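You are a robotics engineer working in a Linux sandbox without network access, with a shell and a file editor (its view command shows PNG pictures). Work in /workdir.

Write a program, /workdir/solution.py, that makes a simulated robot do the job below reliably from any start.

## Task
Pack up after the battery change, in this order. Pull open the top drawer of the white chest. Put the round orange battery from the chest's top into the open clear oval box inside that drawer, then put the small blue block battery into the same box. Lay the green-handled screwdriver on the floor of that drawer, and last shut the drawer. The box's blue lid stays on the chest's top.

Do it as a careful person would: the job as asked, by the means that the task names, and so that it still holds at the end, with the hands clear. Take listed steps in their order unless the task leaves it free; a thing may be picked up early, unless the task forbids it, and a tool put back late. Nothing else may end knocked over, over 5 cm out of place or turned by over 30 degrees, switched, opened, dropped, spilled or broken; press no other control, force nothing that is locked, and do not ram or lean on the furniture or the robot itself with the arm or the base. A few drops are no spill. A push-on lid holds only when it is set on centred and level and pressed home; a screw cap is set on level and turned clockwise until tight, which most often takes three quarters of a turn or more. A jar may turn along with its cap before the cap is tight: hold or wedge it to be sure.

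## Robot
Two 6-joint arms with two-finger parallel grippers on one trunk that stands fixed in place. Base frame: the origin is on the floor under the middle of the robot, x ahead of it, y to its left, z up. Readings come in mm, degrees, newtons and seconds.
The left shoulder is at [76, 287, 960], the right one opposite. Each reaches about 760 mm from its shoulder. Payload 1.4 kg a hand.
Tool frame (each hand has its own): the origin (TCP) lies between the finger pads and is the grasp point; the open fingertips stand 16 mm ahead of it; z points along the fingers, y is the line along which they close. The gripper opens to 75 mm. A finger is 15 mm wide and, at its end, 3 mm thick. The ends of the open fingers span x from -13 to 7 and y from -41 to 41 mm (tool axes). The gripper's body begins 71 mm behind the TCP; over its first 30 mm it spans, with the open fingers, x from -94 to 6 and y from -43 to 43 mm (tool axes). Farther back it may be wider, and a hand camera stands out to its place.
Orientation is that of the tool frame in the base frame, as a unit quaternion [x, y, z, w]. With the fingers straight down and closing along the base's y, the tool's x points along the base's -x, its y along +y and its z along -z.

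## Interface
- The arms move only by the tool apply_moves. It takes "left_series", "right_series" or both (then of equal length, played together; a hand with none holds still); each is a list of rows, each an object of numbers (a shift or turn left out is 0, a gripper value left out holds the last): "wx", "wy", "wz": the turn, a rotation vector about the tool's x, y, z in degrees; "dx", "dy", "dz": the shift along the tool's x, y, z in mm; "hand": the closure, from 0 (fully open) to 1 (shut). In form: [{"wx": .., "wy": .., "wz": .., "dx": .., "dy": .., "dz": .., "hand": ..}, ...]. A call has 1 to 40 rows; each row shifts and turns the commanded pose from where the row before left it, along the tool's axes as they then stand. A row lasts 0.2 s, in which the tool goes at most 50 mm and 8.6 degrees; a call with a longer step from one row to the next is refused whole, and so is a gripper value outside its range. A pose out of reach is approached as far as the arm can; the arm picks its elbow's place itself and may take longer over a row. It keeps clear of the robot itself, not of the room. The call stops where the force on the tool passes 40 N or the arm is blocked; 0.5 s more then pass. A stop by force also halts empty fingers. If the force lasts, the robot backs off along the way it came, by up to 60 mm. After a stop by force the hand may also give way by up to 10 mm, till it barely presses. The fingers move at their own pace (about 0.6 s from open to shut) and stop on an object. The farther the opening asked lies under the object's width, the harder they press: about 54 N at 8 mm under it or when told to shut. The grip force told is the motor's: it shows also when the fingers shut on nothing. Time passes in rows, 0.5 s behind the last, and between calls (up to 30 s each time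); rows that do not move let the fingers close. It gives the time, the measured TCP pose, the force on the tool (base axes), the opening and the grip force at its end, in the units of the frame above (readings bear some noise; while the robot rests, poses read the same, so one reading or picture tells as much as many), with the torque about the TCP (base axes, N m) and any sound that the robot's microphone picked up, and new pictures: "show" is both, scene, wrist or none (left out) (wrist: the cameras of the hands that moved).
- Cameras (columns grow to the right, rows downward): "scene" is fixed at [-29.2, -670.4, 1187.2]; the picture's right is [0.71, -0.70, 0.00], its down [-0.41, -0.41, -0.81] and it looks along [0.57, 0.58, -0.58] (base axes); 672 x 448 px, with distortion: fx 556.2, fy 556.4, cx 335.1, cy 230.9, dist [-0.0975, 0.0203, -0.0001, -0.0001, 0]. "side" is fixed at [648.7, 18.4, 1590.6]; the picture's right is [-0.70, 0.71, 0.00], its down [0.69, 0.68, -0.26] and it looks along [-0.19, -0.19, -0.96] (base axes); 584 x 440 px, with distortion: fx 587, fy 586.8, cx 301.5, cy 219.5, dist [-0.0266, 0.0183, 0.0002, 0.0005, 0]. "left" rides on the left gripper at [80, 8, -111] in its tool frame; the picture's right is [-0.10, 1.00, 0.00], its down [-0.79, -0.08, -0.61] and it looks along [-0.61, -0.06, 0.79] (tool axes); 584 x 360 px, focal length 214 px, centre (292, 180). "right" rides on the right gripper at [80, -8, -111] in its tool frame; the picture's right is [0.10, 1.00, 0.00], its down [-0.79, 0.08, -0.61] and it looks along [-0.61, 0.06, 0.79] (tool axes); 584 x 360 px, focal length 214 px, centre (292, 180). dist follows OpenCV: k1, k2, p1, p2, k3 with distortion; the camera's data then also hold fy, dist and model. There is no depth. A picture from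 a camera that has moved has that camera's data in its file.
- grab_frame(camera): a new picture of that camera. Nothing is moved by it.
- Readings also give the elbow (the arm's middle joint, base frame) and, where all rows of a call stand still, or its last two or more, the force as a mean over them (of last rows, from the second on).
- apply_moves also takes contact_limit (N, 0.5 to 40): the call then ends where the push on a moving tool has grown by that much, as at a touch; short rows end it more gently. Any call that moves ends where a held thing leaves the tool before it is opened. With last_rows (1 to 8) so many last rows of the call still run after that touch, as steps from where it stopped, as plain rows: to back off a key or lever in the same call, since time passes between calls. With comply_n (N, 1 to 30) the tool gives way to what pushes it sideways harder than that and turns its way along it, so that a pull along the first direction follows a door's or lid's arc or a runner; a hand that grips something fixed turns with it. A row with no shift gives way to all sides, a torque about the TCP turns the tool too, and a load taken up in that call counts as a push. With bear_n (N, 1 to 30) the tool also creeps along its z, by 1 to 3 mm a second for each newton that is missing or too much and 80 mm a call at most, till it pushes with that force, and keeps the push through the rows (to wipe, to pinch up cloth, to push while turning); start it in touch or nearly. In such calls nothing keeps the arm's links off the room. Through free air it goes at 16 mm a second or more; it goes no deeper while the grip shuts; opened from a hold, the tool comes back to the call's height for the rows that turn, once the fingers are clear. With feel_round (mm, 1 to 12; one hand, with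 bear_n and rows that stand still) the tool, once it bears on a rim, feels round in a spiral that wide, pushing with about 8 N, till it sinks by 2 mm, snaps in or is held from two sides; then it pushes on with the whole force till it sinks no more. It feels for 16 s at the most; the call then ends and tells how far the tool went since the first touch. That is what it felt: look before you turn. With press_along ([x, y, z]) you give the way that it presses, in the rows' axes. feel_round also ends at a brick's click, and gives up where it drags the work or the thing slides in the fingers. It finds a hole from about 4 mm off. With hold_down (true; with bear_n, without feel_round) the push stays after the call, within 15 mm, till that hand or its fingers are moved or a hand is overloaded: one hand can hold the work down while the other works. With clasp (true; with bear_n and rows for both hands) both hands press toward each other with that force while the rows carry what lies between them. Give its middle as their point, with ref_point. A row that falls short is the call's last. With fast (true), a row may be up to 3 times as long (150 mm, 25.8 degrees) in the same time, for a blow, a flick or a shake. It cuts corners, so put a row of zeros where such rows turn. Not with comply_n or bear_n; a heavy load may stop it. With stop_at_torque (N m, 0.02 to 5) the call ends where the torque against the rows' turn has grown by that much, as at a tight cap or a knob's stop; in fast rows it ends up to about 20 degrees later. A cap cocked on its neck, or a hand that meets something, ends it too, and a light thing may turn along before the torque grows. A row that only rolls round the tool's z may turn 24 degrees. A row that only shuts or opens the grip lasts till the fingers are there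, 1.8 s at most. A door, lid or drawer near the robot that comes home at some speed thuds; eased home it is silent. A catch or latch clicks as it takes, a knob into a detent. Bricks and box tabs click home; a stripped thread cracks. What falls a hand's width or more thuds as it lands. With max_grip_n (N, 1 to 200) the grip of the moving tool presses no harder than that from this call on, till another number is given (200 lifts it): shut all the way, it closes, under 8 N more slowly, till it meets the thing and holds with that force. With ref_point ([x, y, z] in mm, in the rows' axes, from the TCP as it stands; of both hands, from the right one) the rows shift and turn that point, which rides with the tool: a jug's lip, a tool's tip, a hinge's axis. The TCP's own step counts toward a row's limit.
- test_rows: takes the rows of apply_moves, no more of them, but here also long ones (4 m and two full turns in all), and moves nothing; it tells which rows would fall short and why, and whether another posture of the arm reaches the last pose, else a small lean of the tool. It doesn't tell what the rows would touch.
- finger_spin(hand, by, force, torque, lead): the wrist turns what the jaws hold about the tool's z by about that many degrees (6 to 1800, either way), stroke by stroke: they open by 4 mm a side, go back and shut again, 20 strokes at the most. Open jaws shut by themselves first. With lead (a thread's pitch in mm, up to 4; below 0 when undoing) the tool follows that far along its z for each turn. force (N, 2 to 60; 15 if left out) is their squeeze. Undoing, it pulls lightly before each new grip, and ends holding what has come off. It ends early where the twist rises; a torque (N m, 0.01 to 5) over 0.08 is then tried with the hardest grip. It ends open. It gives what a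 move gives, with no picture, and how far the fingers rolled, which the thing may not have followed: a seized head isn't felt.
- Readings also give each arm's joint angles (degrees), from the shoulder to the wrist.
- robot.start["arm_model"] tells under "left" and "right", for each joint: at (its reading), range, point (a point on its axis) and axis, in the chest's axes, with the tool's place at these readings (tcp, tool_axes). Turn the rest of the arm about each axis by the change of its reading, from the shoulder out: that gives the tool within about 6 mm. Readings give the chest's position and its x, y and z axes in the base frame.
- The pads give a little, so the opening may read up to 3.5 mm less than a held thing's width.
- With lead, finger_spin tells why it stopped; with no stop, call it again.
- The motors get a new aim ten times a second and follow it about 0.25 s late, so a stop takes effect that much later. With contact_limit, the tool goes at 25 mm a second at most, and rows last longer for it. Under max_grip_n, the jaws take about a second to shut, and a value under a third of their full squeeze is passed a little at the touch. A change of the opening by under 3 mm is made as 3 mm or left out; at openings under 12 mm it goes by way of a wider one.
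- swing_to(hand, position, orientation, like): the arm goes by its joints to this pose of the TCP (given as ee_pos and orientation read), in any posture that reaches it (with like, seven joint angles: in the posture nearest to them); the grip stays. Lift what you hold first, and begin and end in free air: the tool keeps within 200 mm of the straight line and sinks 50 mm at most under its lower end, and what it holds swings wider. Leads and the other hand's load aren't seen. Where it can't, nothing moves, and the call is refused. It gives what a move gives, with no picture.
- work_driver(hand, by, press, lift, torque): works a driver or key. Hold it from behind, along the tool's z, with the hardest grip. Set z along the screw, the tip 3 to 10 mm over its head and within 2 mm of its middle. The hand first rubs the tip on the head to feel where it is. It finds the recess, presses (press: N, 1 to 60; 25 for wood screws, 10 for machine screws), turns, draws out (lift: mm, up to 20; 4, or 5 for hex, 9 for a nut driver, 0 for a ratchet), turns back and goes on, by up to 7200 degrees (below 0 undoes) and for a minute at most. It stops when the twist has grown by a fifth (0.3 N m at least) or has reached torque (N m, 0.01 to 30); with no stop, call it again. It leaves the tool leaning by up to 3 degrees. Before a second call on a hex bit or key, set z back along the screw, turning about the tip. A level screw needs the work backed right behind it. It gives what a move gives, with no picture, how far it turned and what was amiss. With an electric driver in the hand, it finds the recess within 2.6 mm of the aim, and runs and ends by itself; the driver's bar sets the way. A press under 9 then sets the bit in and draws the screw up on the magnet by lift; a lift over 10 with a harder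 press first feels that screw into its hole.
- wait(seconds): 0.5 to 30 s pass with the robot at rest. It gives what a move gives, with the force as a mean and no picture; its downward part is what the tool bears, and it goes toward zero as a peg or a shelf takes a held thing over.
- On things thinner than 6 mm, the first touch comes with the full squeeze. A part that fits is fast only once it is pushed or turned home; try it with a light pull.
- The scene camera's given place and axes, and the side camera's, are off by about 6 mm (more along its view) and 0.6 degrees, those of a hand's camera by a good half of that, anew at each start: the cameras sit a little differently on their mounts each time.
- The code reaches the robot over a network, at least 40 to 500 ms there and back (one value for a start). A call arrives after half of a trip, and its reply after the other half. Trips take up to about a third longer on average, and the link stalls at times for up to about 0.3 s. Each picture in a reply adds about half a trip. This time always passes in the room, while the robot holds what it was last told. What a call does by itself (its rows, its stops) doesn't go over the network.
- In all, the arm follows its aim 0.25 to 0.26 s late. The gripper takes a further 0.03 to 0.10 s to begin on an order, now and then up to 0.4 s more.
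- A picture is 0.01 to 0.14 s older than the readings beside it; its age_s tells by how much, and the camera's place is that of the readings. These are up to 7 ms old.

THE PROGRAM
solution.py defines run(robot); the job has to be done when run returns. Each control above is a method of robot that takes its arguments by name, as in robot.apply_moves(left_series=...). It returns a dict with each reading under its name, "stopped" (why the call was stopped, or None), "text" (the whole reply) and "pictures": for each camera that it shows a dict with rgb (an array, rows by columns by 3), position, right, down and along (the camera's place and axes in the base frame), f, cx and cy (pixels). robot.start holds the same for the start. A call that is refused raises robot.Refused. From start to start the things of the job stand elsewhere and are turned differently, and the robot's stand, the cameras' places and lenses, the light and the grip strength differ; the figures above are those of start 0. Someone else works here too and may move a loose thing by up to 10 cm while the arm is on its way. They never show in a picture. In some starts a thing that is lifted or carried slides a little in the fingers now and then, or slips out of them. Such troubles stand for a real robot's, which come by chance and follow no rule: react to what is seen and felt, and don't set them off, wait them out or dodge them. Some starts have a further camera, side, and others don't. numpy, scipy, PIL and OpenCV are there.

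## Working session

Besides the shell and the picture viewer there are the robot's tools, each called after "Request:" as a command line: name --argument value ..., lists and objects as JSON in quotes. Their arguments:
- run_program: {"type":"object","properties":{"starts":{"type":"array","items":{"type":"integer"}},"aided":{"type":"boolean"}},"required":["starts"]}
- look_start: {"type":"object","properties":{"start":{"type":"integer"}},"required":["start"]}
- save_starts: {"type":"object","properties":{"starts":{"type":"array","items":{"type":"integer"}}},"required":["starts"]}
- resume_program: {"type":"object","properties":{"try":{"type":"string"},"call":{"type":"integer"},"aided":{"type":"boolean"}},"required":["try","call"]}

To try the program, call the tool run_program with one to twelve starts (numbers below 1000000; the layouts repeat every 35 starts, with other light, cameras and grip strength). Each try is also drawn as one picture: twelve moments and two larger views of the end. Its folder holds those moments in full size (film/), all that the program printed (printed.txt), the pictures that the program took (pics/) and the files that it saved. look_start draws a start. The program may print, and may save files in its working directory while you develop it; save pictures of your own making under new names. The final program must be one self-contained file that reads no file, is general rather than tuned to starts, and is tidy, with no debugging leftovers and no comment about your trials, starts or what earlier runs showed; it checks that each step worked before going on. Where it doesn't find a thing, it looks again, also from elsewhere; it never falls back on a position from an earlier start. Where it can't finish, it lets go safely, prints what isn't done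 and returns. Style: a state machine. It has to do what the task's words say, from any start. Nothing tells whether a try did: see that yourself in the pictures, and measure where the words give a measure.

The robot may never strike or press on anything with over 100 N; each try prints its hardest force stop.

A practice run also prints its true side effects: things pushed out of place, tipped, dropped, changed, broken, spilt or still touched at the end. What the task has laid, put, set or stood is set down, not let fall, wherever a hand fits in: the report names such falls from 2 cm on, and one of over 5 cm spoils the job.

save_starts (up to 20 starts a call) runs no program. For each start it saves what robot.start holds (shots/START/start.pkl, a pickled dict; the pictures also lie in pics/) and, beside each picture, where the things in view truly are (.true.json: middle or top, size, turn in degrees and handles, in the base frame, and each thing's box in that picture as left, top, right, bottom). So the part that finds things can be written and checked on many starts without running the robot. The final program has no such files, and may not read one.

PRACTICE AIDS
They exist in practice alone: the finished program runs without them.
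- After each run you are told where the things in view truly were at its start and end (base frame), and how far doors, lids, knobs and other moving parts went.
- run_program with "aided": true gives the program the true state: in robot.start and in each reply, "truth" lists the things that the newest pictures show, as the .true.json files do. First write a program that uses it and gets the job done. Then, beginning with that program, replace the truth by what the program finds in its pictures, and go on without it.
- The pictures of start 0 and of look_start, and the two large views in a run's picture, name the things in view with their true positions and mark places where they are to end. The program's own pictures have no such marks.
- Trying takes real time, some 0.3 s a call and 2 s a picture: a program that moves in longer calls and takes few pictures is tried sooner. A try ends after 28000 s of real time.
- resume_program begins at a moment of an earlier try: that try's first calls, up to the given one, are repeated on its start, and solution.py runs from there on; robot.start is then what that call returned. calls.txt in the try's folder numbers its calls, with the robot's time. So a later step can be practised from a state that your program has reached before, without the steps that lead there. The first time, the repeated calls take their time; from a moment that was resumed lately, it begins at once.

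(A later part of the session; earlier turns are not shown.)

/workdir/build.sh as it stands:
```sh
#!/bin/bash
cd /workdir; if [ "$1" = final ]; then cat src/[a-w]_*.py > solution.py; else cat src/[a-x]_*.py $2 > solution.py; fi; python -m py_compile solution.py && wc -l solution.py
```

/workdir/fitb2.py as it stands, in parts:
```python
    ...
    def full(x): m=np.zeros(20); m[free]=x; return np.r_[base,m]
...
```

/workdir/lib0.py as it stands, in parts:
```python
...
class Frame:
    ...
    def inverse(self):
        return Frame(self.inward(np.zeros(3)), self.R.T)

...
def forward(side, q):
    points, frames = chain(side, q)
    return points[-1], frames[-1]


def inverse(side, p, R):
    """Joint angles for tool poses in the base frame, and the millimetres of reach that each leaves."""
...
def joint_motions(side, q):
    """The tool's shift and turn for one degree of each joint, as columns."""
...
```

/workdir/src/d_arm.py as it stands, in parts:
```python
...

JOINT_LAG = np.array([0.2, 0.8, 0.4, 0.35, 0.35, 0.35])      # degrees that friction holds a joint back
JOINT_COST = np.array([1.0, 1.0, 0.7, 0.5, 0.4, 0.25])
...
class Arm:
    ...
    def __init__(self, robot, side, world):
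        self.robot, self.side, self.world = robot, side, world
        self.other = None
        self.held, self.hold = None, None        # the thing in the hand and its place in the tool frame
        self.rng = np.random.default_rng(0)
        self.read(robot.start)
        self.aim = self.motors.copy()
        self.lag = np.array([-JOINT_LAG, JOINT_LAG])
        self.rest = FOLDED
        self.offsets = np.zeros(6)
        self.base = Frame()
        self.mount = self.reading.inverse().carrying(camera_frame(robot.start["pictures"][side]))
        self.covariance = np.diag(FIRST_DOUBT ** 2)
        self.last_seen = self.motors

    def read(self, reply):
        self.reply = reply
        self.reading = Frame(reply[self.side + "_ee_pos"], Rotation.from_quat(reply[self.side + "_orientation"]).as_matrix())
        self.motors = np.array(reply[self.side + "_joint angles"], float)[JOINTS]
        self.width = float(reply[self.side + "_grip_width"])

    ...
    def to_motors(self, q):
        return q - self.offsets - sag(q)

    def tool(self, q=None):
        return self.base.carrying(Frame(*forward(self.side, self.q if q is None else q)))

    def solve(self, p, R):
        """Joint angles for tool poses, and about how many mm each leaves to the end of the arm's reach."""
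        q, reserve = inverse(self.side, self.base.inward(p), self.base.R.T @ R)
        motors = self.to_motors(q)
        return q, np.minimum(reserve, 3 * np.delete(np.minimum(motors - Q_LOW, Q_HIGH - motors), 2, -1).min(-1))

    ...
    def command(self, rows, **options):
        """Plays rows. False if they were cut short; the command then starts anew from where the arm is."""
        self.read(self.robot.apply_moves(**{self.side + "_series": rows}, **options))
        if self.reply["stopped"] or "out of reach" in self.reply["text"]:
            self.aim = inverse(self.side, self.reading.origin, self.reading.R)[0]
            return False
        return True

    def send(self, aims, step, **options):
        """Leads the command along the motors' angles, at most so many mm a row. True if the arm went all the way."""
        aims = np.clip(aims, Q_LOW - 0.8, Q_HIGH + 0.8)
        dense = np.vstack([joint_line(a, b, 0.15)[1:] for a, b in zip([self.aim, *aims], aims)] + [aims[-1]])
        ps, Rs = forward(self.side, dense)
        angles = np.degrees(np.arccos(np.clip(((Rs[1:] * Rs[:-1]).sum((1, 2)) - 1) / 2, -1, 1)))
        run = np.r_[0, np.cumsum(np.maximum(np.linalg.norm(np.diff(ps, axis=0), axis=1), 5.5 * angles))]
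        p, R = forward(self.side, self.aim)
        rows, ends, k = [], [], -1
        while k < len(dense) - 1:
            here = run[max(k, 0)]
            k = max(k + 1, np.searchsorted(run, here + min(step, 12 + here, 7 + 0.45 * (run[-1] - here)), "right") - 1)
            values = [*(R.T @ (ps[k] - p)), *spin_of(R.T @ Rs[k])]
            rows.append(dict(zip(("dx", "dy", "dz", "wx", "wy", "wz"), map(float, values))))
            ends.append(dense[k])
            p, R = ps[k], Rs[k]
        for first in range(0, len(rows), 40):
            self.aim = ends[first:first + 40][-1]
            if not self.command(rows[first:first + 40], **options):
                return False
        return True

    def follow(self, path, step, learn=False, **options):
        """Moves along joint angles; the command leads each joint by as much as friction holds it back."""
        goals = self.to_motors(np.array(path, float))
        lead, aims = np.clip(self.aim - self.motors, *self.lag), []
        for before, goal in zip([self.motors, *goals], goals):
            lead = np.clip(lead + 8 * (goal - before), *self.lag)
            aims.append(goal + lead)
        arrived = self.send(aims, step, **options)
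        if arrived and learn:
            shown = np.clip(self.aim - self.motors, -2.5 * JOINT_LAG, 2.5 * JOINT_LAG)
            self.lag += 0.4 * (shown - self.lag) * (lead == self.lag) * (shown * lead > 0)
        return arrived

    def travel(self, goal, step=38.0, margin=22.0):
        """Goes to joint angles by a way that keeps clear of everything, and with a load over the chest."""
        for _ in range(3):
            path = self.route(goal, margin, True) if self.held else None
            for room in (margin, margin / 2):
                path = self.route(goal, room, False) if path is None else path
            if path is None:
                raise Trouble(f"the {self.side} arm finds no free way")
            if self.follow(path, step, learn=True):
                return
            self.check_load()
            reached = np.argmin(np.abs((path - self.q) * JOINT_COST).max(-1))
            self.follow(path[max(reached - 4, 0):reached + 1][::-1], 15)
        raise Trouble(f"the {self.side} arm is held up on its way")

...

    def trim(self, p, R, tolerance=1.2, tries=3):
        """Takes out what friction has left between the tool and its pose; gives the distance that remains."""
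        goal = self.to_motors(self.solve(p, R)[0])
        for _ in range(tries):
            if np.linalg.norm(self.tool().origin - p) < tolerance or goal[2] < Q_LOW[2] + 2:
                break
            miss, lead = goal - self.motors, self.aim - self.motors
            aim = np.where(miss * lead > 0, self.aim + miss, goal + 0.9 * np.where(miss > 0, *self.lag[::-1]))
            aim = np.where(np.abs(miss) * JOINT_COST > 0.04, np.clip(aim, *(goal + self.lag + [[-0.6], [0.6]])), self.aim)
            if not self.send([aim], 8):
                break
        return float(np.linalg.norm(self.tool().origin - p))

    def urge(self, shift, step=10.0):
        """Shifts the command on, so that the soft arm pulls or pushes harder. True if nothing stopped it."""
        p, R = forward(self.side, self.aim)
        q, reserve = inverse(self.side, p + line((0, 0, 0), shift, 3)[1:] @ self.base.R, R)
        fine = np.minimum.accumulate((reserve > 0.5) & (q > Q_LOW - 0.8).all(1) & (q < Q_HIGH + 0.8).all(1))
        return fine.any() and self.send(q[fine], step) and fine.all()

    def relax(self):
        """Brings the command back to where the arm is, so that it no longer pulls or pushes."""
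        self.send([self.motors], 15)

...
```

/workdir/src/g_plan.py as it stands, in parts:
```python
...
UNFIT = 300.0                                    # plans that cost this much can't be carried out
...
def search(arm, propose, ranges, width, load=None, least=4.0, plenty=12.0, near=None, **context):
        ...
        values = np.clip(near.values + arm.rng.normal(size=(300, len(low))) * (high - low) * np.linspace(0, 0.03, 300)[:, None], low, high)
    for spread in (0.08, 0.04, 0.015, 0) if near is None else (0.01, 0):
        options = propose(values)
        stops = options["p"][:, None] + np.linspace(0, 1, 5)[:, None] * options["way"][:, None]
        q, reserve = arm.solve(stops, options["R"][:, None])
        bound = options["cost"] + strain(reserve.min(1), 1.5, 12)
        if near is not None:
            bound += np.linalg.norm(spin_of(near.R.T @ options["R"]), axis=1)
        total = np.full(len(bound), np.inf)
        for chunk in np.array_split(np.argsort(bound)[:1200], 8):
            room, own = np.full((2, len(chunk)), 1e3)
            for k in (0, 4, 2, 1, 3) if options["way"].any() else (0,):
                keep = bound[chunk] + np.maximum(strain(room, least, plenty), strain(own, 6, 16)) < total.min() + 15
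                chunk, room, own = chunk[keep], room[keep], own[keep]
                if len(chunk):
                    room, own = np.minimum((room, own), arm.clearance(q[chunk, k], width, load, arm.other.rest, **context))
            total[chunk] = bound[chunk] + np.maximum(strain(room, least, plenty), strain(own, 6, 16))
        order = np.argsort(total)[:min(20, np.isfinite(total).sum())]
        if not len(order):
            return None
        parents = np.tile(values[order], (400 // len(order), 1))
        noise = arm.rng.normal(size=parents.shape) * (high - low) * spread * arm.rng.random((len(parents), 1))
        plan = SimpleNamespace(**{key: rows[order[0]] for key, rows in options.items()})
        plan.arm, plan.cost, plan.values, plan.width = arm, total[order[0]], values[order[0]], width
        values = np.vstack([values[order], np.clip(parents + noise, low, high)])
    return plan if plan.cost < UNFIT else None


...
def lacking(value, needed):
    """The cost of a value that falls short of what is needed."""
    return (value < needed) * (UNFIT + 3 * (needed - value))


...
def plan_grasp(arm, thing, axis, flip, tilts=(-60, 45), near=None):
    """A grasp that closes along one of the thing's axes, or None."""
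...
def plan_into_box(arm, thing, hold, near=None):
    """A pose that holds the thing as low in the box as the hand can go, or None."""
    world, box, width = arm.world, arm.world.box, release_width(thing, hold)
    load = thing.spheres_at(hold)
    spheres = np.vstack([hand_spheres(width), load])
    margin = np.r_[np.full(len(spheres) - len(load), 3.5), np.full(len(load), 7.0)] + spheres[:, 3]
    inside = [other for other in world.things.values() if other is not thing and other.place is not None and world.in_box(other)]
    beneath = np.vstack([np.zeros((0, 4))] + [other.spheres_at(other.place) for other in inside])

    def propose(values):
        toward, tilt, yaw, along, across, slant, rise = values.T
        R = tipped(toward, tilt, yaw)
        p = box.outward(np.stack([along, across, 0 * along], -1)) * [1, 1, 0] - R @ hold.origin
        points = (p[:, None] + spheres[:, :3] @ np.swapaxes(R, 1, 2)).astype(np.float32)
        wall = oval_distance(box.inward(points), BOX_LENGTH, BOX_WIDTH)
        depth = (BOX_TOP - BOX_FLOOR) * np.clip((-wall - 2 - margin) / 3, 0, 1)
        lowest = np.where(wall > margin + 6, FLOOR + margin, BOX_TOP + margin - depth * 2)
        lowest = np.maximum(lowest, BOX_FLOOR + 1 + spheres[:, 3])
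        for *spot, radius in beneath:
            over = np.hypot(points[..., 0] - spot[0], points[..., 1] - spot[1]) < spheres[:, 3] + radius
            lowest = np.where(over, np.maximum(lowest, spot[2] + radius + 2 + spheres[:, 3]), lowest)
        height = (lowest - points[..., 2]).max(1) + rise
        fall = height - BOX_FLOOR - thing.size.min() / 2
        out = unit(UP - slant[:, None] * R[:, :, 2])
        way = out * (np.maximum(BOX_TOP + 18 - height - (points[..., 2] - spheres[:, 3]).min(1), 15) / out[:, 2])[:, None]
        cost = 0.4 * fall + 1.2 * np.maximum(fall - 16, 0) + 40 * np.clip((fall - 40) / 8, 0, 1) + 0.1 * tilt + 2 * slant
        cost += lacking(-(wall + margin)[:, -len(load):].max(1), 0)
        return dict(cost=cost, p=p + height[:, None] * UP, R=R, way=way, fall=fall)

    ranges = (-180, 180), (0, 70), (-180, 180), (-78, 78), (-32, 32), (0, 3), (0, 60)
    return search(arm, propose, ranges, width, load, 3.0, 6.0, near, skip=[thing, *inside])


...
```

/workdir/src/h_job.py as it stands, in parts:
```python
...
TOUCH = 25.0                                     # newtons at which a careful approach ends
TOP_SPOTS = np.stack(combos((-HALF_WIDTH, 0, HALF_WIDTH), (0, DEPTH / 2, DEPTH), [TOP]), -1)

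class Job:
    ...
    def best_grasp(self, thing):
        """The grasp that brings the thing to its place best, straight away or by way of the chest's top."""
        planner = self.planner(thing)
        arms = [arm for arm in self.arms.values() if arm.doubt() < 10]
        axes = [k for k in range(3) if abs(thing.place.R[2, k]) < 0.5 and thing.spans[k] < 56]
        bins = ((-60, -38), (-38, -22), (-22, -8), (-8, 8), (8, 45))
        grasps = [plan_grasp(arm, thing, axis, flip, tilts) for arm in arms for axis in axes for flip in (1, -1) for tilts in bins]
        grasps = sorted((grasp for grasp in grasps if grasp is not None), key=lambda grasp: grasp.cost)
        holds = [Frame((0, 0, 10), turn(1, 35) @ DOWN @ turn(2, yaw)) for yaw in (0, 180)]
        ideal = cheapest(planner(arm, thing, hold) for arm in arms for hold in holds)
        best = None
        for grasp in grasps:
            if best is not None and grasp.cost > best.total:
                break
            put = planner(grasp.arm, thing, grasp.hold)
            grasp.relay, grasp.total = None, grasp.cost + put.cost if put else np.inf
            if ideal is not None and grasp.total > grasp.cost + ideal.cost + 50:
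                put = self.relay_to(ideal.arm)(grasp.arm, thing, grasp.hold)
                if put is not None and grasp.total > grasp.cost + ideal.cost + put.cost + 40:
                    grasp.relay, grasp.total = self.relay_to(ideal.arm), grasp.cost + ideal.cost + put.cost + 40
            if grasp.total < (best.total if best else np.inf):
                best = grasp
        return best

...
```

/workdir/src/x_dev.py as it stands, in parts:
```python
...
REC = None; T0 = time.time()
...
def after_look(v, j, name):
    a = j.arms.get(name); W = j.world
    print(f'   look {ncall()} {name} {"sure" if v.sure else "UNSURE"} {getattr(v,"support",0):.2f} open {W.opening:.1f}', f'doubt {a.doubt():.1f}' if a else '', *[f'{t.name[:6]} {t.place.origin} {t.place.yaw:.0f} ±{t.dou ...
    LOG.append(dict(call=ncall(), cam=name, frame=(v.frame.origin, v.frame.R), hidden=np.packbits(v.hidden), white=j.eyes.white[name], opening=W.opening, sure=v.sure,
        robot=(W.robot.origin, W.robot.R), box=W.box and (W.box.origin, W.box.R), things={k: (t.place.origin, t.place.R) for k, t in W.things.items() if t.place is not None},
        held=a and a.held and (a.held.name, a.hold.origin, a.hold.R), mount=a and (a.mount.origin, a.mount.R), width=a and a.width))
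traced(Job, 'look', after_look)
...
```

View /workdir/v/m.png

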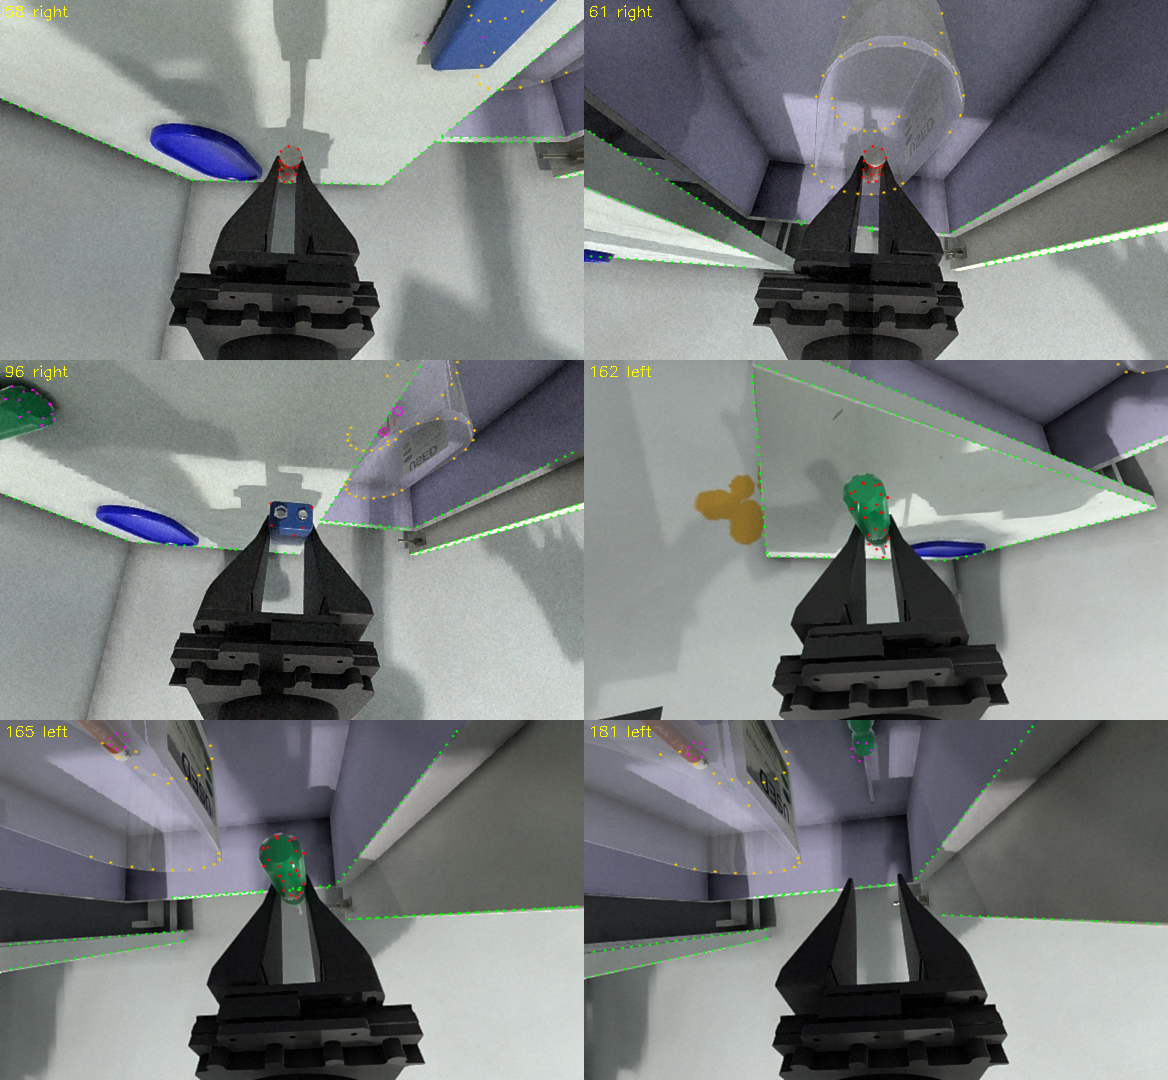

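```bash
cd /workdir && cat > ed.py <<'E'
def sub(path, a, b):
    path='/workdir/src/'+path; s=open(path).read(); assert s.count(a)==1, (path,a,s.count(a)); open(path,'w').write(s.replace(a,b))
def between(path, a, b, new):
    path='/workdir/src/'+path; s=open(path).read(); assert s.count(a)==1,(path,a,s.count(a)); i=s.index(a); j=s.index(b,i+1) if b else len(s); open(path,'w').write(s[:i]+new+s[j:])
E
export OMP_NUM_THREADS=1 OPENBLAS_NUM_THREADS=1; python - <<'E'
from ed import *
f='d_arm.py'
sub(f,"JOINT_LAG = np.array([0.2, 0.8, 0.4, 0.35, 0.35, 0.35])      # degrees that friction holds a joint back",
"JOINT_LAG = np.array([0.12, 0.72, 0.2, 0.28, 0.25, 0.15])    # degrees that friction holds a joint back\nJOINT_GIVE = np.array([0.5, 1.0, 2.0, 1.5, 0.8, 0.8])        # and how much farther a free joint may trail its command")
sub(f,"        self.lag = np.array([-JOINT_LAG, JOINT_LAG])\n","        self.lag = JOINT_LAG.copy()\n        self.taut = np.zeros(6)                  # which way the command pulls at each joint, from -1 to 1\n")
sub(f,'''        self.motors = np.array(reply[self.side + "_joint angles"], float)[JOINTS]
''','''        coarse = np.array(reply[self.side + "_joint angles"], float)[JOINTS]
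        J = joint_motions(self.side, coarse)[:3]
        self.motors = coarse + J.T @ np.linalg.solve(J @ J.T + 4 * np.eye(3), self.reading.origin - forward(self.side, coarse)[0])
''')
sub(f,"            self.aim = inverse(self.side, self.reading.origin, self.reading.R)[0]\n","            self.aim, self.taut = self.motors.copy(), np.zeros(6)\n")
sub(f,"        for first in range(0, len(rows), 40):","        rows, ends = rows + [dict(dx=0.0)], ends + ends[-1:]\n        for first in range(0, len(rows), 40):")
between(f,"    def follow(self","    def travel(self",'''    def trailing(self):
        """How far the joints trail their command beyond what friction explains."""
        return np.clip(self.aim - self.motors - self.taut * self.lag, -JOINT_GIVE, JOINT_GIVE)

    def follow(self, path, step, **options):
        """Moves along joint angles; the command leads each joint by as much as friction holds it back."""
        goals, trailing, aims = self.to_motors(np.array(path, float)), self.trailing(), []
        for before, goal in zip([self.motors, *goals], goals):
            self.taut = np.clip(self.taut + (goal - before) * JOINT_COST / 0.05, -1, 1)
            aims.append(goal + trailing + self.taut * self.lag)
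        return self.send(aims, step, **options)

''')
sub(f,"self.follow(path, step, learn=True)","self.follow(path, step)")
between(f,"    def trim(self","    def urge(self",'''    def trim(self, p, R, tolerance=1.3, tries=4):
        """Takes out what friction has left between the tool and its pose; gives the distance that remains."""
        goal = self.solve(p, R)[0]
        goal[2] = max(goal[2], Q_LOW[2] + 4)
        for _ in range(tries):
            if np.linalg.norm(self.tool().origin - p) < tolerance:
                break
            taut, trailing = self.taut, self.trailing()
            if not self.follow([np.where(np.abs(goal - self.q) * JOINT_COST > 0.06, goal, self.q)], 8):
                break
            self.lag = np.clip(self.lag + 0.2 * (self.trailing() - trailing) * (self.taut - taut), 0.3 * JOINT_LAG, 2 * JOINT_LAG)
        return float(np.linalg.norm(self.tool().origin - p))

''')
sub(f,"        self.send([self.motors], 15)","        self.taut = np.zeros(6)\n        self.send([self.motors], 15)")
f='g_plan.py'
sub(f,"        total = np.full(len(bound), np.inf)\n","        if bound.min() > UNFIT + 120:\n            return None\n        total = np.full(len(bound), np.inf)\n")
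sub(f,"        values = np.vstack([values[order], np.clip(parents + noise, low, high)])\n","        if plan.cost > UNFIT + 2000 * spread:\n            break\n        values = np.vstack([values[order], np.clip(parents + noise, low, high)])\n")
sub(f,"np.full(len(spheres) - len(load), 3.5), np.full(len(load), 7.0)","np.full(len(spheres) - len(load), 5.0), np.full(len(load), 8.0)")
sub(f,"cost = 0.4 * fall + 1.2 * np.maximum(fall - 16, 0) + 40 * np.clip((fall - 40) / 8, 0, 1) + 0.1 * tilt + 2 * slant","cost = 0.5 * fall + 0.1 * tilt + 2 * slant + lacking(BOX_TOP + 8 - height, 0)")
sub(f,"width, load, 3.0, 6.0, near","width, load, 4.0, 9.0, near")
f='h_job.py'
between(f,"        axes = [k for k in range(3)","        holds = [",'''        axes = sorted((k for k in range(3) if abs(thing.place.R[2, k]) < 0.5 and thing.spans[k] < 56), key=lambda k: thing.spans[k])
        bins = ((-60, -22), (-22, 45)) if planner is plan_into_box else ((-60, -38), (-38, -22), (-22, -8), (-8, 45))
        grasps = []
        for axis in axes:
            if not any(grasp.cost < 25 for grasp in grasps):
                grasps += filter(None, [plan_grasp(arm, thing, axis, flip, tilts) for arm in arms for flip in (1, -1) for tilts in bins])
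        grasps.sort(key=lambda grasp: grasp.cost)
''')
sub(f,"if best is not None and grasp.cost > best.total:","if best is not None and grasp.cost + (ideal.cost - 5 if ideal else 0) > best.total:")
sub(f,"grasp.total > grasp.cost + ideal.cost + 50:","grasp.total > grasp.cost + ideal.cost + RELAY:")
sub(f,"put.cost + 40:","put.cost + RELAY:")
sub(f,"put.cost + 40\n","put.cost + RELAY\n")
sub(f,"TOP_SPOTS = ","RELAY = 55.0                                     # the cost of setting a thing down and taking it again\nTOP_SPOTS = ")
f='x_dev.py'
sub(f,"held=a and","truth=dict(REC.truth), held=a and")
E
./build.sh
```

```text
1951 solution.py
```

Request:
run_program --starts '[0,2,6,7,9,12]' --aided true

```text
start 0: the program ran to its end; ended at 406 s after 199 calls; force stops 0; side effects: none; picture: runs/014_start0/film.png
truly, at the start (base frame, mm): top drawer middle [663.0, -179.0, 464.0], slid to 0.0 (shut 0.0, open 300.0); zinc-carbon battery middle [600.0, -83.0, 610.0], turned -139.0 degrees; block battery middle [527.0, -180.0, 612.0], turned -45.0 degrees; cross-head screwdriver middle [632.0, -281.0, 612.0], turned 101.0 degrees
truly, at the end (base frame, mm): top drawer middle [663.0, -179.0, 464.0], slid to -0.0 (shut 0.0, open 300.0)
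truly, parts that move: top drawer slides from 0 (shut) to 300 (open) mm: 0 at the start, 0 to 295.3 on the way, -0 at the end; drawer lock turns from 0 (shut) to 90 (open) degrees: -0 at the start, -0 to -0 on the way, -0 at the end; middle drawer slides from 0 (shut) to 300 (open) mm: 0 at the start, 0 to 0 on the way, 0 at the end; bottom drawer slides from 0 (shut) to 300 (open) mm: 0 at the start, 0 to 0 on the way, 0 at the end; locking bar slides from 0 (shut) to 4 (open) mm: -0 at the start, -0 to -0 on the way, -0 at the end
3.4 633. ]
   trim 140 [-0.4  0.4  1. ] at [112.5 215.9 623.3]
   grip 141 0 -> 18.1 tool [112.4 216.4 624.2]
[142] deliver screwdriver cpu 74
   look 143 right sure 0.96 open 293.6 doubt 2.0
   hold [-12.4   0.   17. ] -> [-12.4   0.   16. ] turn 3.2 agree 0.96
   look 146 right sure 0.88 open 293.6 doubt 2.0 orange [-15.4 -71.2 431.9] -30 ±2.3; blue b [-20.6 -28.6 438. ] -11 ±3.0;
   hold [-12.4   0.   16. ] -> [-11.6   0.   15.4] turn 1.4 agree 0.97
    plan_lay right cost 7 [  22.5 -192.1 -152.7   -8.5    0.6] p [  37.  -183.1  443.6] fall 0
   trim 152 [-3.1 -0.   1.5] at [  51.3 -168.7  566.6]
   trim 153 [ 0.7 -0.5  0.2] at [  42.7 -177.3  492.8]
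   trim 158 [-3.3 -0.5  2.2] at [  37.  -183.1  443.6]
   grip 159 30 -> 29.4 tool [  35.9 -183.4  443.7]
   look 161 right sure 0.87 open 293.5 doubt 1.5 blue b [-34.1 -21.6 438. ] -12 ±5.0; screwd [  19.9 -193.2  433.8] 17 ±2.0;
[161] shut_drawer  cpu 76
   stroke left (99, np.float64(0.0), [0.17, 0.63, -0.75], np.float64(19.566542189730967))
   stroke right None
   grip 163 30 -> 29.4 tool [ -74.  -558.6 1045.7]
   look 165 left sure 0.79 open 293.3 doubt 2.9
   trim 166 [0.9 0.5 0.4] at [  -3.9 -344.   513.1]
   look 167 left sure 0.77 open 293.2 doubt 2.7
   trim 168 [0.2 1.3 1.1] at [   1.  -326.2  492. ]
   grip 169 0 -> 10.3 tool [   0.9 -326.1  492.2]
   urge 171 [0, np.float64(-3.352241985781916), 0] True tool [ 10.1 -48.7 496.2] F [ 2.9 -5.3 -1.9]
   urge 172 [0, np.float64(-3.719259442449072), 0] True tool [  9.2 -51.9 495.6] F [ 4.6 -6.2 -4.4]
   grip 174 30 -> 30.2 tool [ 11.3 -51.4 495.7]
   look 176 left sure 0.69 open 17.9 doubt 2.5
   look 177 scene sure 0.86 open 18.1 
   look 178 side sure 0.80 open 17.8 
[178] shut_drawer  cpu 84
   stroke left None
   stroke right (30, np.float64(0.0), [-0.5, 0.56, -0.66], np.float64(0.0))
   grip 180 30 -> 29.7 tool [ 488.5   -6.2 1041.5]
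   look 183 right sure 0.82 open 17.8 doubt 1.8
   trim 188 [ 0.3 -0.3 -1.1] at [ 15.  -66.4 510.6]
   look 189 right sure 0.83 open 17.6 doubt 1.7
   trim 190 [-0.1  0.2  1.4] at [  1.  -50.6 492. ]
   grip 191 0 -> 10.5 tool [  0.8 -50.4 493.1]
   grip 194 30 -> 30.2 tool [  0.8 -32.6 492.8]
   look 196 right sure 0.88 open 0.8 doubt 1.6
   look 197 scene sure 0.75 open 0.8 
   look 198 side sure 0.56 open 0.5 
[198] finish  cpu 93
Both batteries are in the box, the screwdriver is in the drawer, and the drawer is shut.
lag [0.12, 0.61, 0.13, 0.34, 0.25, 0.15] [0.1, 0.64, 0.29, 0.35, 0.15, 0.3] cpu 92.989312497

start 2: the program ran to its end; ended at 230 s after 103 calls; force stops 0; side effects: none; picture: runs/014_start2/film.png
truly, at the start (base frame, mm): top drawer middle [698.0, -73.0, 464.0], slid to 0.0 (shut 0.0, open 300.0); zinc-carbon battery middle [713.0, 60.0, 610.0], turned -47.0 degrees; block battery middle [563.0, -74.0, 612.0], turned -45.0 degrees; cross-head screwdriver middle [583.0, -229.0, 612.0], turned -35.0 degrees
truly, at the end (base frame, mm): top drawer middle [491.0, 134.0, 464.0], slid to 293.3 (shut 0.0, open 300.0); zinc-carbon battery middle [713.0, 60.0, 610.0], turned -47.0 degrees; oval box middle [458.0, 150.0, 474.0], turned 38.0 degrees; block battery middle [563.0, -74.0, 612.0], turned -45.0 degrees; cross-head screwdriver middle [583.0, -229.0, 612.0], turned -35.0 degrees; top drawer inside top [533.0, 93.0, 425.0], turned -135.0 degrees
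truly, parts that move: top drawer slides from 0 (shut) to 300 (open) mm: 0 at the start, 0 to 293.3 on the way, 293.3 at the end; drawer lock turns from 0 (shut) to 90 (open) degrees: -0 at the start, -0 to -0 on the way, -0 at the end; middle drawer slides from 0 (shut) to 300 (open) mm: 0 at the start, 0 to 0 on the way, 0 at the end; bottom drawer slides from 0 (shut) to 300 (open) mm: 0 at the start, 0 to 0 on the way, 0 at the end; locking bar slides from 0 (shut) to 4 (open) mm: -0 at the start, -0 to -0 on the way, -0 at the end
] choose_grasp orange battery cpu 59
   look 77 scene sure 0.83 open 291.6  orange [-105.    54.7  609.9] 88 ±2.7; blue b [ 93.   47.3 611.7] -0 ±2.6; screwd [198.4 125.3 611.8] 101 ±2.5;
   grasp left cost 15 [-60.    0.1 -10.8   8.9   1.9] p [-104.    38.   615.9] fall 0 ('axis', 1, 'total', 30, '')
[77] pick orange battery cpu 64
   grip 78 38 -> 38.1 tool [-98.7   8.8 656.1]
   look 81 left sure 0.88 open 291.6 doubt 1.9
pick: the orange battery is not where it was
[81] recover orange battery cpu 64
[82] choose_grasp orange battery cpu 64
   look 83 scene sure 0.83 open 291.5  orange [-105.1   54.6  609.9] 88 ±2.7; blue b [ 93.1  47.3 611.7] -0 ±2.6; screwd [198.4 125.3 611.8] 100 ±2.5;
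   grasp left cost 15 [-60.   -0.8  -9.9   8.6   0.6] p [-104.1   38.3  616.1] fall 0 ('axis', 1, 'total', 28, '')
[83] pick orange battery cpu 69
   grip 84 38 -> 38.1 tool [-98.5   6.4 653.8]
   look 87 left sure 0.86 open 291.5 doubt 1.8 orange [-105.1   54.6  609.9] 88 ±4.0;
    plan_grasp left cost 15 [-60.   -0.8  -9.9   8.8   0.6] p [-104.1   38.1  616.1] fall 0
   look 89 left sure 0.81 open 291.5 doubt 2.0
pick: the orange battery is not where it was
[89] recover orange battery cpu 70
[90] choose_grasp orange battery cpu 70
   look 91 scene sure 0.84 open 291.5  orange [-105.    54.5  609.9] 89 ±3.8; blue b [ 93.1  47.3 611.7] 0 ±2.6; screwd [198.4 125.4 611.8] 101 ±2.5;
   grasp left cost 15 [-59.9  -1.   -8.3   8.9   1.1] p [-104.    37.3  616.2] fall 0 ('axis', 1, 'total', 29, '')
[91] pick orange battery cpu 74
   grip 92 38 -> 38.1 tool [-100.2   20.8  660.6]
   look 95 left sure 0.83 open 291.5 doubt 2.0
pick: the orange battery is not where it was
[95] recover orange battery cpu 74
[96] choose_grasp orange battery cpu 74
   look 97 scene sure 0.82 open 291.5  orange [-105.1   54.7  609.9] 89 ±2.7; blue b [ 92.9  46.8 611.7] -0 ±2.6; screwd [198.3 125.2 611.8] 100 ±2.5;
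   grasp left cost 15 [-60.   -0.  -10.    8.8   1. ] p [-104.1   38.2  615.8] fall 0 ('axis', 1, 'total', 28, '')
[97] pick orange battery cpu 79
   grip 98 38 -> 38.1 tool [-100.8   10.2  657.7]
   look 101 left sure 0.85 open 291.5 doubt 1.9
pick: the orange battery is not where it was
[101] give_up orange battery cpu 79
Not done: the orange battery is not put away
Not done: the blue battery is not put away
Not done: the screwdriver is not put away
Not done: the drawer is not shut
lag [0.12, 0.77, 0.21, 0.28, 0.25, 0.15] [0.12, 0.72, 0.2, 0.28, 0.25, 0.15] cpu 79.988310813

start 6: the program ran to its end; ended at 221 s after 53 calls; force stops 0; side effects: none; picture: runs/014_start6/film.png
truly, at the start (base frame, mm): top drawer middle [698.0, -144.0, 464.0], slid to 0.0 (shut 0.0, open 300.0); zinc-carbon battery middle [706.0, -52.0, 610.0], turned -45.0 degrees; block battery middle [563.0, -144.0, 612.0], turned -45.0 degrees; cross-head screwdriver middle [592.0, -307.0, 612.0], turned -84.0 degrees
truly, at the end (base frame, mm): top drawer middle [490.0, 64.0, 464.0], slid to 294.0 (shut 0.0, open 300.0); zinc-carbon battery middle [706.0, -52.0, 610.0], turned -45.0 degrees; oval box middle [643.0, 42.0, 474.0], turned 151.0 degrees; block battery middle [563.0, -144.0, 612.0], turned -45.0 degrees; cross-head screwdriver middle [592.0, -307.0, 612.0], turned -84.0 degrees; top drawer inside top [532.0, 23.0, 425.0], turned -135.0 degrees
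truly, parts that move: top drawer slides from 0 (shut) to 300 (open) mm: 0 at the start, 0 to 294 on the way, 294 at the end; drawer lock turns from 0 (shut) to 90 (open) degrees: -0 at the start, -0 to -0 on the way, -0 at the end; middle drawer slides from 0 (shut) to 300 (open) mm: 0 at the start, 0 to 0 on the way, 0 at the end; bottom drawer slides from 0 (shut) to 300 (open) mm: 0 at the start, 0 to 0 on the way, 0 at the end
8  blue b [ 93.6  48.4 611.7] 2 ±3.0; screwd [158.1 146.4 611.8] 51 ±3.3;
   look 41 side sure 0.82 open 291.7  orange [-69.6  77.9 609.9] 90 ±3.0; blue b [ 93.7  48.2 611.7] 2 ±3.0; screwd [160.9 147.9 611.8] 51 ±3.0;
find_the_box: the left arm finds no free way
[41] recover orange battery cpu 56
[41] find_the_box orange battery cpu 56
   look 42 scene sure 0.85 open 291.7  blue b [ 93.7  48.2 611.7] 2 ±3.0; screwd [157.8 146.1 611.8] 51 ±3.3;
   look 43 side sure 0.83 open 291.7  orange [-69.6  78.  609.9] 90 ±3.0; blue b [ 93.5  48.6 611.7] 2 ±3.0; screwd [160.7 147.8 611.8] 51 ±3.0;
find_the_box: the left arm finds no free way
[43] recover orange battery cpu 70
[43] find_the_box orange battery cpu 70
   look 44 scene sure 0.85 open 291.7  blue b [ 93.5  48.6 611.7] 2 ±3.0; screwd [158.4 146.7 611.8] 51 ±3.3;
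   look 45 side sure 0.82 open 291.7  orange [-69.5  77.9 609.9] 90 ±3.0; blue b [ 93.6  48.4 611.7] 1 ±3.0; screwd [160.7 147.8 611.8] 51 ±3.0;
find_the_box: the left arm finds no free way
[45] recover orange battery cpu 84
[45] find_the_box orange battery cpu 84
   look 46 scene sure 0.85 open 291.7  blue b [ 93.6  48.4 611.7] 1 ±3.0; screwd [157.8 146.2 611.8] 51 ±3.3;
   look 47 side sure 0.83 open 291.6  orange [-69.5  78.  609.9] 90 ±3.0; blue b [ 93.6  48.1 611.7] 2 ±3.0; screwd [160.7 147.9 611.8] 51 ±3.0;
find_the_box: the left arm finds no free way
[47] recover orange battery cpu 97
[47] find_the_box orange battery cpu 97
   look 48 scene sure 0.86 open 291.7  blue b [ 93.6  48.1 611.7] 2 ±3.0; screwd [158.3 147.  611.8] 50 ±3.3;
   look 49 side sure 0.83 open 291.6  orange [-69.6  77.9 609.9] 90 ±3.0; blue b [ 93.6  48.1 611.7] 1 ±3.0; screwd [160.7 147.8 611.8] 51 ±3.0;
find_the_box: the left arm finds no free way
[49] recover orange battery cpu 111
[49] find_the_box orange battery cpu 111
   look 50 scene sure 0.85 open 291.6  blue b [ 93.6  48.1 611.7] 1 ±3.0; screwd [158.3 146.4 611.8] 51 ±3.3;
   look 51 side sure 0.83 open 291.6  orange [-69.5  77.6 609.9] 90 ±3.0; blue b [ 93.5  48.6 611.7] 2 ±3.0; screwd [160.7 147.8 611.8] 52 ±3.0;
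find_the_box: the left arm finds no free way
[51] recover orange battery cpu 123
[51] give_up orange battery cpu 123
Not done: the orange battery is not put away
Not done: the blue battery is not put away
Not done: the screwdriver is not put away
Not done: the drawer is not shut
lag [0.12, 0.82, 0.35, 0.3, 0.25, 0.15] [0.12, 0.72, 0.2, 0.28, 0.25, 0.15] cpu 134.810062432

start 7: the program ran to its end; ended at 246 s after 76 calls; force stops 0; side effects: none; picture: runs/014_start7/film.png
truly, at the start (base frame, mm): top drawer middle [698.0, -144.0, 464.0], slid to 0.0 (shut 0.0, open 300.0); zinc-carbon battery middle [683.0, -4.0, 610.0], turned -176.0 degrees; block battery middle [563.0, -144.0, 612.0], turned -45.0 degrees; cross-head screwdriver middle [548.0, -288.0, 612.0], turned -44.0 degrees
truly, at the end (base frame, mm): top drawer middle [490.0, 64.0, 464.0], slid to 294.1 (shut 0.0, open 300.0); zinc-carbon battery middle [683.0, -4.0, 610.0], turned -176.0 degrees; oval box middle [559.0, 121.0, 474.0], turned -67.0 degrees; block battery middle [563.0, -144.0, 612.0], turned -45.0 degrees; cross-head screwdriver middle [548.0, -288.0, 612.0], turned -44.0 degrees; top drawer inside top [532.0, 23.0, 425.0], turned -135.0 degrees
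truly, parts that move: top drawer slides from 0 (shut) to 300 (open) mm: 0 at the start, 0 to 294.1 on the way, 294.1 at the end; drawer lock turns from 0 (shut) to 90 (open) degrees: -0 at the start, -0 to -0 on the way, -0 at the end; middle drawer slides from 0 (shut) to 300 (open) mm: 0 at the start, 0 to 0 on the way, 0 at the end; bottom drawer slides from 0 (shut) to 300 (open) mm: 0 at the start, 0 to 0 on the way, 0 at the end
9  92.9 611.8] 91 ±2.9;
find_the_box: the left arm finds no free way
[59] recover orange battery cpu 68
[59] find_the_box orange battery cpu 68
   look 60 scene sure 0.86 open 290.7  orange [-92.6  35.8 609.9] 141 ±3.8; blue b [ 88.8  46.4 611.7] 2 ±3.0; screwd [206.2  91.3 611.8] 91 ±2.5;
   look 61 side sure 0.75 open 290.6  orange [-91.   36.1 609.9] 140 ±2.8; blue b [ 93.2  48.2 611.7] 2 ±2.8; screwd [207.8  92.6 611.8] 91 ±2.9;
find_the_box: the left arm finds no free way
[62] recover orange battery cpu 82
[62] find_the_box orange battery cpu 82
   look 63 scene sure 0.85 open 290.6  orange [-92.3  35.5 609.9] 140 ±3.8; blue b [ 89.   46.7 611.7] 1 ±3.0; screwd [206.2  91.4 611.8] 91 ±2.5;
   look 64 side sure 0.75 open 290.5  orange [-91.2  36.5 609.9] 139 ±2.8; blue b [ 93.7  48.2 611.7] -1 ±2.8; screwd [207.9  93.5 611.8] 91 ±2.9;
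find_the_box: the left arm finds no free way
[65] recover orange battery cpu 95
[65] find_the_box orange battery cpu 95
   look 66 scene sure 0.86 open 290.5  orange [-92.   35.7 609.9] 142 ±3.8; blue b [ 90.6  46.5 611.7] 1 ±3.0; screwd [206.2  91.6 611.8] 91 ±2.5;
   look 67 side sure 0.75 open 290.5  orange [-91.   36.5 609.9] 140 ±2.8; blue b [ 93.2  48.3 611.7] 1 ±2.8; screwd [207.7  93.5 611.8] 91 ±2.9;
find_the_box: the left arm finds no free way
[68] recover orange battery cpu 108
[68] find_the_box orange battery cpu 108
   look 69 scene sure 0.86 open 290.5  orange [-91.9  35.5 609.9] 141 ±3.8; blue b [ 90.   46.6 611.7] 1 ±3.0; screwd [206.2  91.3 611.8] 91 ±2.5;
   look 70 side sure 0.75 open 290.4  orange [-91.3  36.5 609.9] 139 ±2.8; blue b [ 93.1  48.4 611.7] 1 ±2.8; screwd [207.7  92.9 611.8] 91 ±2.9;
find_the_box: the left arm finds no free way
[71] recover orange battery cpu 120
[71] find_the_box orange battery cpu 120
   look 72 scene sure 0.85 open 290.4  orange [-92.2  35.6 609.9] 140 ±3.8; blue b [ 89.7  46.8 611.7] 1 ±3.0; screwd [206.1  91.4 611.8] 91 ±2.5;
   look 73 side sure 0.75 open 290.4  orange [-91.3  36.5 609.9] 139 ±2.8; blue b [ 93.1  48.2 611.7] 2 ±2.8; screwd [207.7  92.9 611.8] 91 ±2.9;
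find_the_box: the left arm finds no free way
[74] recover orange battery cpu 132
[74] give_up orange battery cpu 132
Not done: the orange battery is not put away
Not done: the blue battery is not put away
Not done: the screwdriver is not put away
Not done: the drawer is not shut
lag [0.12, 0.72, 0.14, 0.12, 0.25, 0.15] [0.12, 0.72, 0.2, 0.28, 0.25, 0.15] cpu 139.609740212

start 9: the program ran to its end; ended at 334 s after 153 calls; force stops 0; side effects: none; picture: runs/014_start9/film.png
truly, at the start (base frame, mm): top drawer middle [492.0, -295.0, 464.0], slid to 0.0 (shut 0.0, open 300.0); zinc-carbon battery middle [445.0, -255.0, 610.0], turned 64.0 degrees; block battery middle [396.0, -200.0, 612.0], turned -90.0 degrees; cross-head screwdriver middle [309.0, -380.0, 612.0], turned 68.0 degrees; blue box lid middle [590.0, -410.0, 608.0], turned -180.0 degrees
truly, at the end (base frame, mm): top drawer middle [492.0, -295.0, 464.0], slid to 0.2 (shut 0.0, open 300.0)
truly, parts that move: top drawer slides from 0 (shut) to 300 (open) mm: 0 at the start, 0 to 290.8 on the way, 0.2 at the end; drawer lock turns from 0 (shut) to 90 (open) degrees: -0 at the start, -0 to -0 on the way, -0 at the end; middle drawer slides from 0 (shut) to 300 (open) mm: 0 at the start, 0 to 0 on the way, 0 at the end; bottom drawer slides from 0 (shut) to 300 (open) mm: 0 at the start, 0 to 0 on the way, 0 at the end; locking bar slides from 0 (shut) to 4 (open) mm: -0 at the start, -0 to -0 on the way, -0 at the end
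±1.8;
[104] choose_grasp screwdriver cpu 33
   look 105 scene sure 0.83 open 289.2  orange [-120.9  -38.2  431.9] -87 ±1.8;
   look 106 side sure 0.78 open 289.2  orange [252.8 378.1 609.9] 1 ±4.2; blue b [-99.1 -60.  433.7] -105 ±2.7; screwd [199.6 268.5 611.8] -112 ±2.3;
   grasp right cost 0 [-0.2  0.   1.4 12.   1.2] p [193.3 253.2 619. ] fall 0 ('axis', 1, 'total', 1, '')
[106] pick screwdriver cpu 47
   grip 107 42 -> 41.4 tool [-100.  -107.5  636.4]
   look 110 right sure 0.94 open 289.2 doubt 2.3 orange [243.7 327.5 609.9] 87 ±6.9; screwd [200.2 269.6 611.8] -112 ±1.6;
    plan_grasp right cost 0 [-0.2  0.   1.1 12.   1.2] p [193.9 254.3 619. ] fall 0
   look 112 right sure 0.94 open 289.2 doubt 2.3 orange [243.2 319.1 609.9] 89 ±4.8; screwd [200.7 270.4 611.8] -113 ±1.5;
    plan_grasp right cost 0 [-0.3  0.   0.7 12.   1.2] p [194.2 255.1 619. ] fall 0
   trim 114 [-0.7  0.3  0.8] at [194.2 255.1 629. ]
   trim 115 [0.6 0.  0.5] at [194.2 255.1 619. ]
   grip 116 0 -> 17.3 tool [194.  254.7 619.7]
[117] deliver screwdriver cpu 48
   look 118 right sure 0.88 open 289.2 doubt 2.3
   hold [-16.6   0.    7.3] -> [-19.2   0.    9.8] turn 3.3 agree 0.98
   look 121 right sure 0.86 open 289.4 doubt 1.6
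   hold [-19.2   0.    9.8] -> [-20.9   0.   11.5] turn -0.5 agree 0.99
    plan_lay right cost 11 [  89.9 -111.1  119.2    0.9    0.9] p [ 100.3 -130.   444.3] fall 0
   trim 125 [-0.9 -0.4 -0.2] at [ 101.  -133.3  567.3]
   trim 128 [-0.9 -0.9  0. ] at [ 100.6 -131.3  493.5]
   trim 132 [0.8 0.1 0.1] at [ 100.3 -130.   444.3]
   grip 133 30 -> 30.2 tool [ 103.8 -127.1  442.1]
   look 135 right sure 0.86 open 289.5 doubt 1.4 screwd [  94.8 -108.8  433.8] -57 ±1.8;
[135] shut_drawer  cpu 49
   stroke left (48, np.float64(0.0), [-0.64, 0.44, -0.63], np.float64(0.0))
   stroke right None
   grip 137 30 -> 29.9 tool [ 283.2 -579.  1045.2]
   look 139 left sure 0.89 open 289.7 doubt 3.1
   trim 142 [ 0.8  0.1 -0.4] at [  19.  -335.   509.6]
   look 143 left sure 0.88 open 290.0 doubt 2.8
   trim 144 [-0.2  0.6  0.6] at [   1. -323.  492.]
   grip 145 0 -> 9.9 tool [   0.6 -322.9  492.3]
   grip 148 30 -> 29.9 tool [  1.4 -33.3 492.1]
   look 150 left sure 0.85 open 0.0 doubt 2.6
   look 151 scene sure 0.88 open 0.0 
   look 152 side sure 0.84 open 0.2 
[152] finish  cpu 53
Both batteries are in the box, the screwdriver is in the drawer, and the drawer is shut.
lag [0.1, 0.72, 0.2, 0.35, 0.25, 0.15] [0.08, 0.84, 0.4, 0.56, 0.18, 0.1] cpu 52.61347361

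start 12: the program ran to its end; ended at 211 s after 49 calls; force stops 0; side effects: none; picture: runs/014_start12/film.png
truly, at the start (base frame, mm): top drawer middle [663.0, -108.0, 464.0], slid to 0.0 (shut 0.0, open 300.0); zinc-carbon battery middle [677.0, 49.0, 610.0], turned -125.0 degrees; block battery middle [527.0, -109.0, 612.0], turned -45.0 degrees; cross-head screwdriver middle [652.0, -238.0, 612.0], turned 117.0 degrees
truly, at the end (base frame, mm): top drawer middle [455.0, 99.0, 464.0], slid to 293.9 (shut 0.0, open 300.0); zinc-carbon battery middle [677.0, 49.0, 610.0], turned -125.0 degrees; oval box middle [454.0, 54.0, 474.0], turned 121.0 degrees; block battery middle [527.0, -109.0, 612.0], turned -45.0 degrees; cross-head screwdriver middle [652.0, -238.0, 612.0], turned 117.0 degrees; top drawer inside top [497.0, 58.0, 425.0], turned -135.0 degrees
truly, parts that move: top drawer slides from 0 (shut) to 300 (open) mm: 0 at the start, 0 to 293.9 on the way, 293.9 at the end; drawer lock turns from 0 (shut) to 90 (open) degrees: -0 at the start, -0 to -0 on the way, -0 at the end; middle drawer slides from 0 (shut) to 300 (open) mm: 0 at the start, 0 to 0 on the way, 0 at the end; bottom drawer slides from 0 (shut) to 300 (open) mm: 0 at the start, 0 to 0 on the way, 0 at the end
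e_box: the left arm finds no free way
[37] recover orange battery cpu 59
[37] find_the_box orange battery cpu 59
   look 38 scene sure 0.85 open 291.4  orange [-124.9   39.9  609.9] 9 ±2.7; blue b [ 93.8  46.8 611.7] -3 ±2.7; screwd [112.9 269.1 611.8] -108 ±2.5;
   look 39 side sure 0.80 open 291.3  orange [-124.7   40.2  609.9] 10 ±3.1; blue b [ 92.5  48.4 611.7] 0 ±2.9; screwd [113.2 269.7 611.8] -108 ±3.1;
find_the_box: the left arm finds no free way
[39] recover orange battery cpu 71
[39] find_the_box orange battery cpu 71
   look 40 scene sure 0.86 open 291.4  orange [-124.9   39.9  609.9] 10 ±2.7; blue b [ 93.6  47.1 611.7] 1 ±2.7; screwd [112.8 269.1 611.8] -108 ±2.5;
   look 41 side sure 0.80 open 291.3  orange [-124.6   40.6  609.9] 8 ±3.1; blue b [ 93.2  48.8 611.7] 0 ±2.9; screwd [113.4 270.5 611.8] -109 ±3.1;
find_the_box: the left arm finds no free way
[41] recover orange battery cpu 84
[41] find_the_box orange battery cpu 84
   look 42 scene sure 0.86 open 291.3  orange [-124.9   39.9  609.9] 9 ±2.7; blue b [ 94.   46.7 611.7] 0 ±2.7; screwd [112.7 269.3 611.8] -108 ±2.5;
   look 43 side sure 0.80 open 291.3  orange [-124.8   40.4  609.9] 10 ±3.1; blue b [ 92.7  48.3 611.7] 0 ±2.9; screwd [113.1 269.6 611.8] -109 ±3.1;
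find_the_box: the left arm finds no free way
[43] recover orange battery cpu 96
[43] find_the_box orange battery cpu 96
   look 44 scene sure 0.86 open 291.3  orange [-124.9   39.9  609.9] 9 ±2.7; blue b [ 93.7  47.  611.7] 1 ±2.7; screwd [112.5 269.1 611.8] -108 ±2.5;
   look 45 side sure 0.80 open 291.2  orange [-124.6   40.5  609.9] 8 ±3.1; blue b [ 92.1  48.3 611.7] 3 ±2.9; screwd [113.1 269.7 611.8] -109 ±3.1;
find_the_box: the left arm finds no free way
[45] recover orange battery cpu 110
[45] find_the_box orange battery cpu 110
   look 46 scene sure 0.85 open 291.2  orange [-124.8   40.   609.9] 9 ±2.7; blue b [ 93.7  47.  611.7] 1 ±2.7; screwd [112.9 269.1 611.8] -108 ±2.5;
   look 47 side sure 0.80 open 291.2  orange [-124.8   40.3  609.9] 10 ±3.1; blue b [ 92.5  48.4 611.7] 0 ±2.9; screwd [113.  269.8 611.8] -108 ±3.1;
find_the_box: the left arm finds no free way
[47] recover orange battery cpu 122
[47] give_up orange battery cpu 122
Not done: the orange battery is not put away
Not done: the blue battery is not put away
Not done: the screwdriver is not put away
Not done: the drawer is not shut
lag [0.12, 0.73, 0.18, 0.28, 0.25, 0.15] [0.12, 0.72, 0.2, 0.28, 0.25, 0.15] cpu 131.287871929
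```

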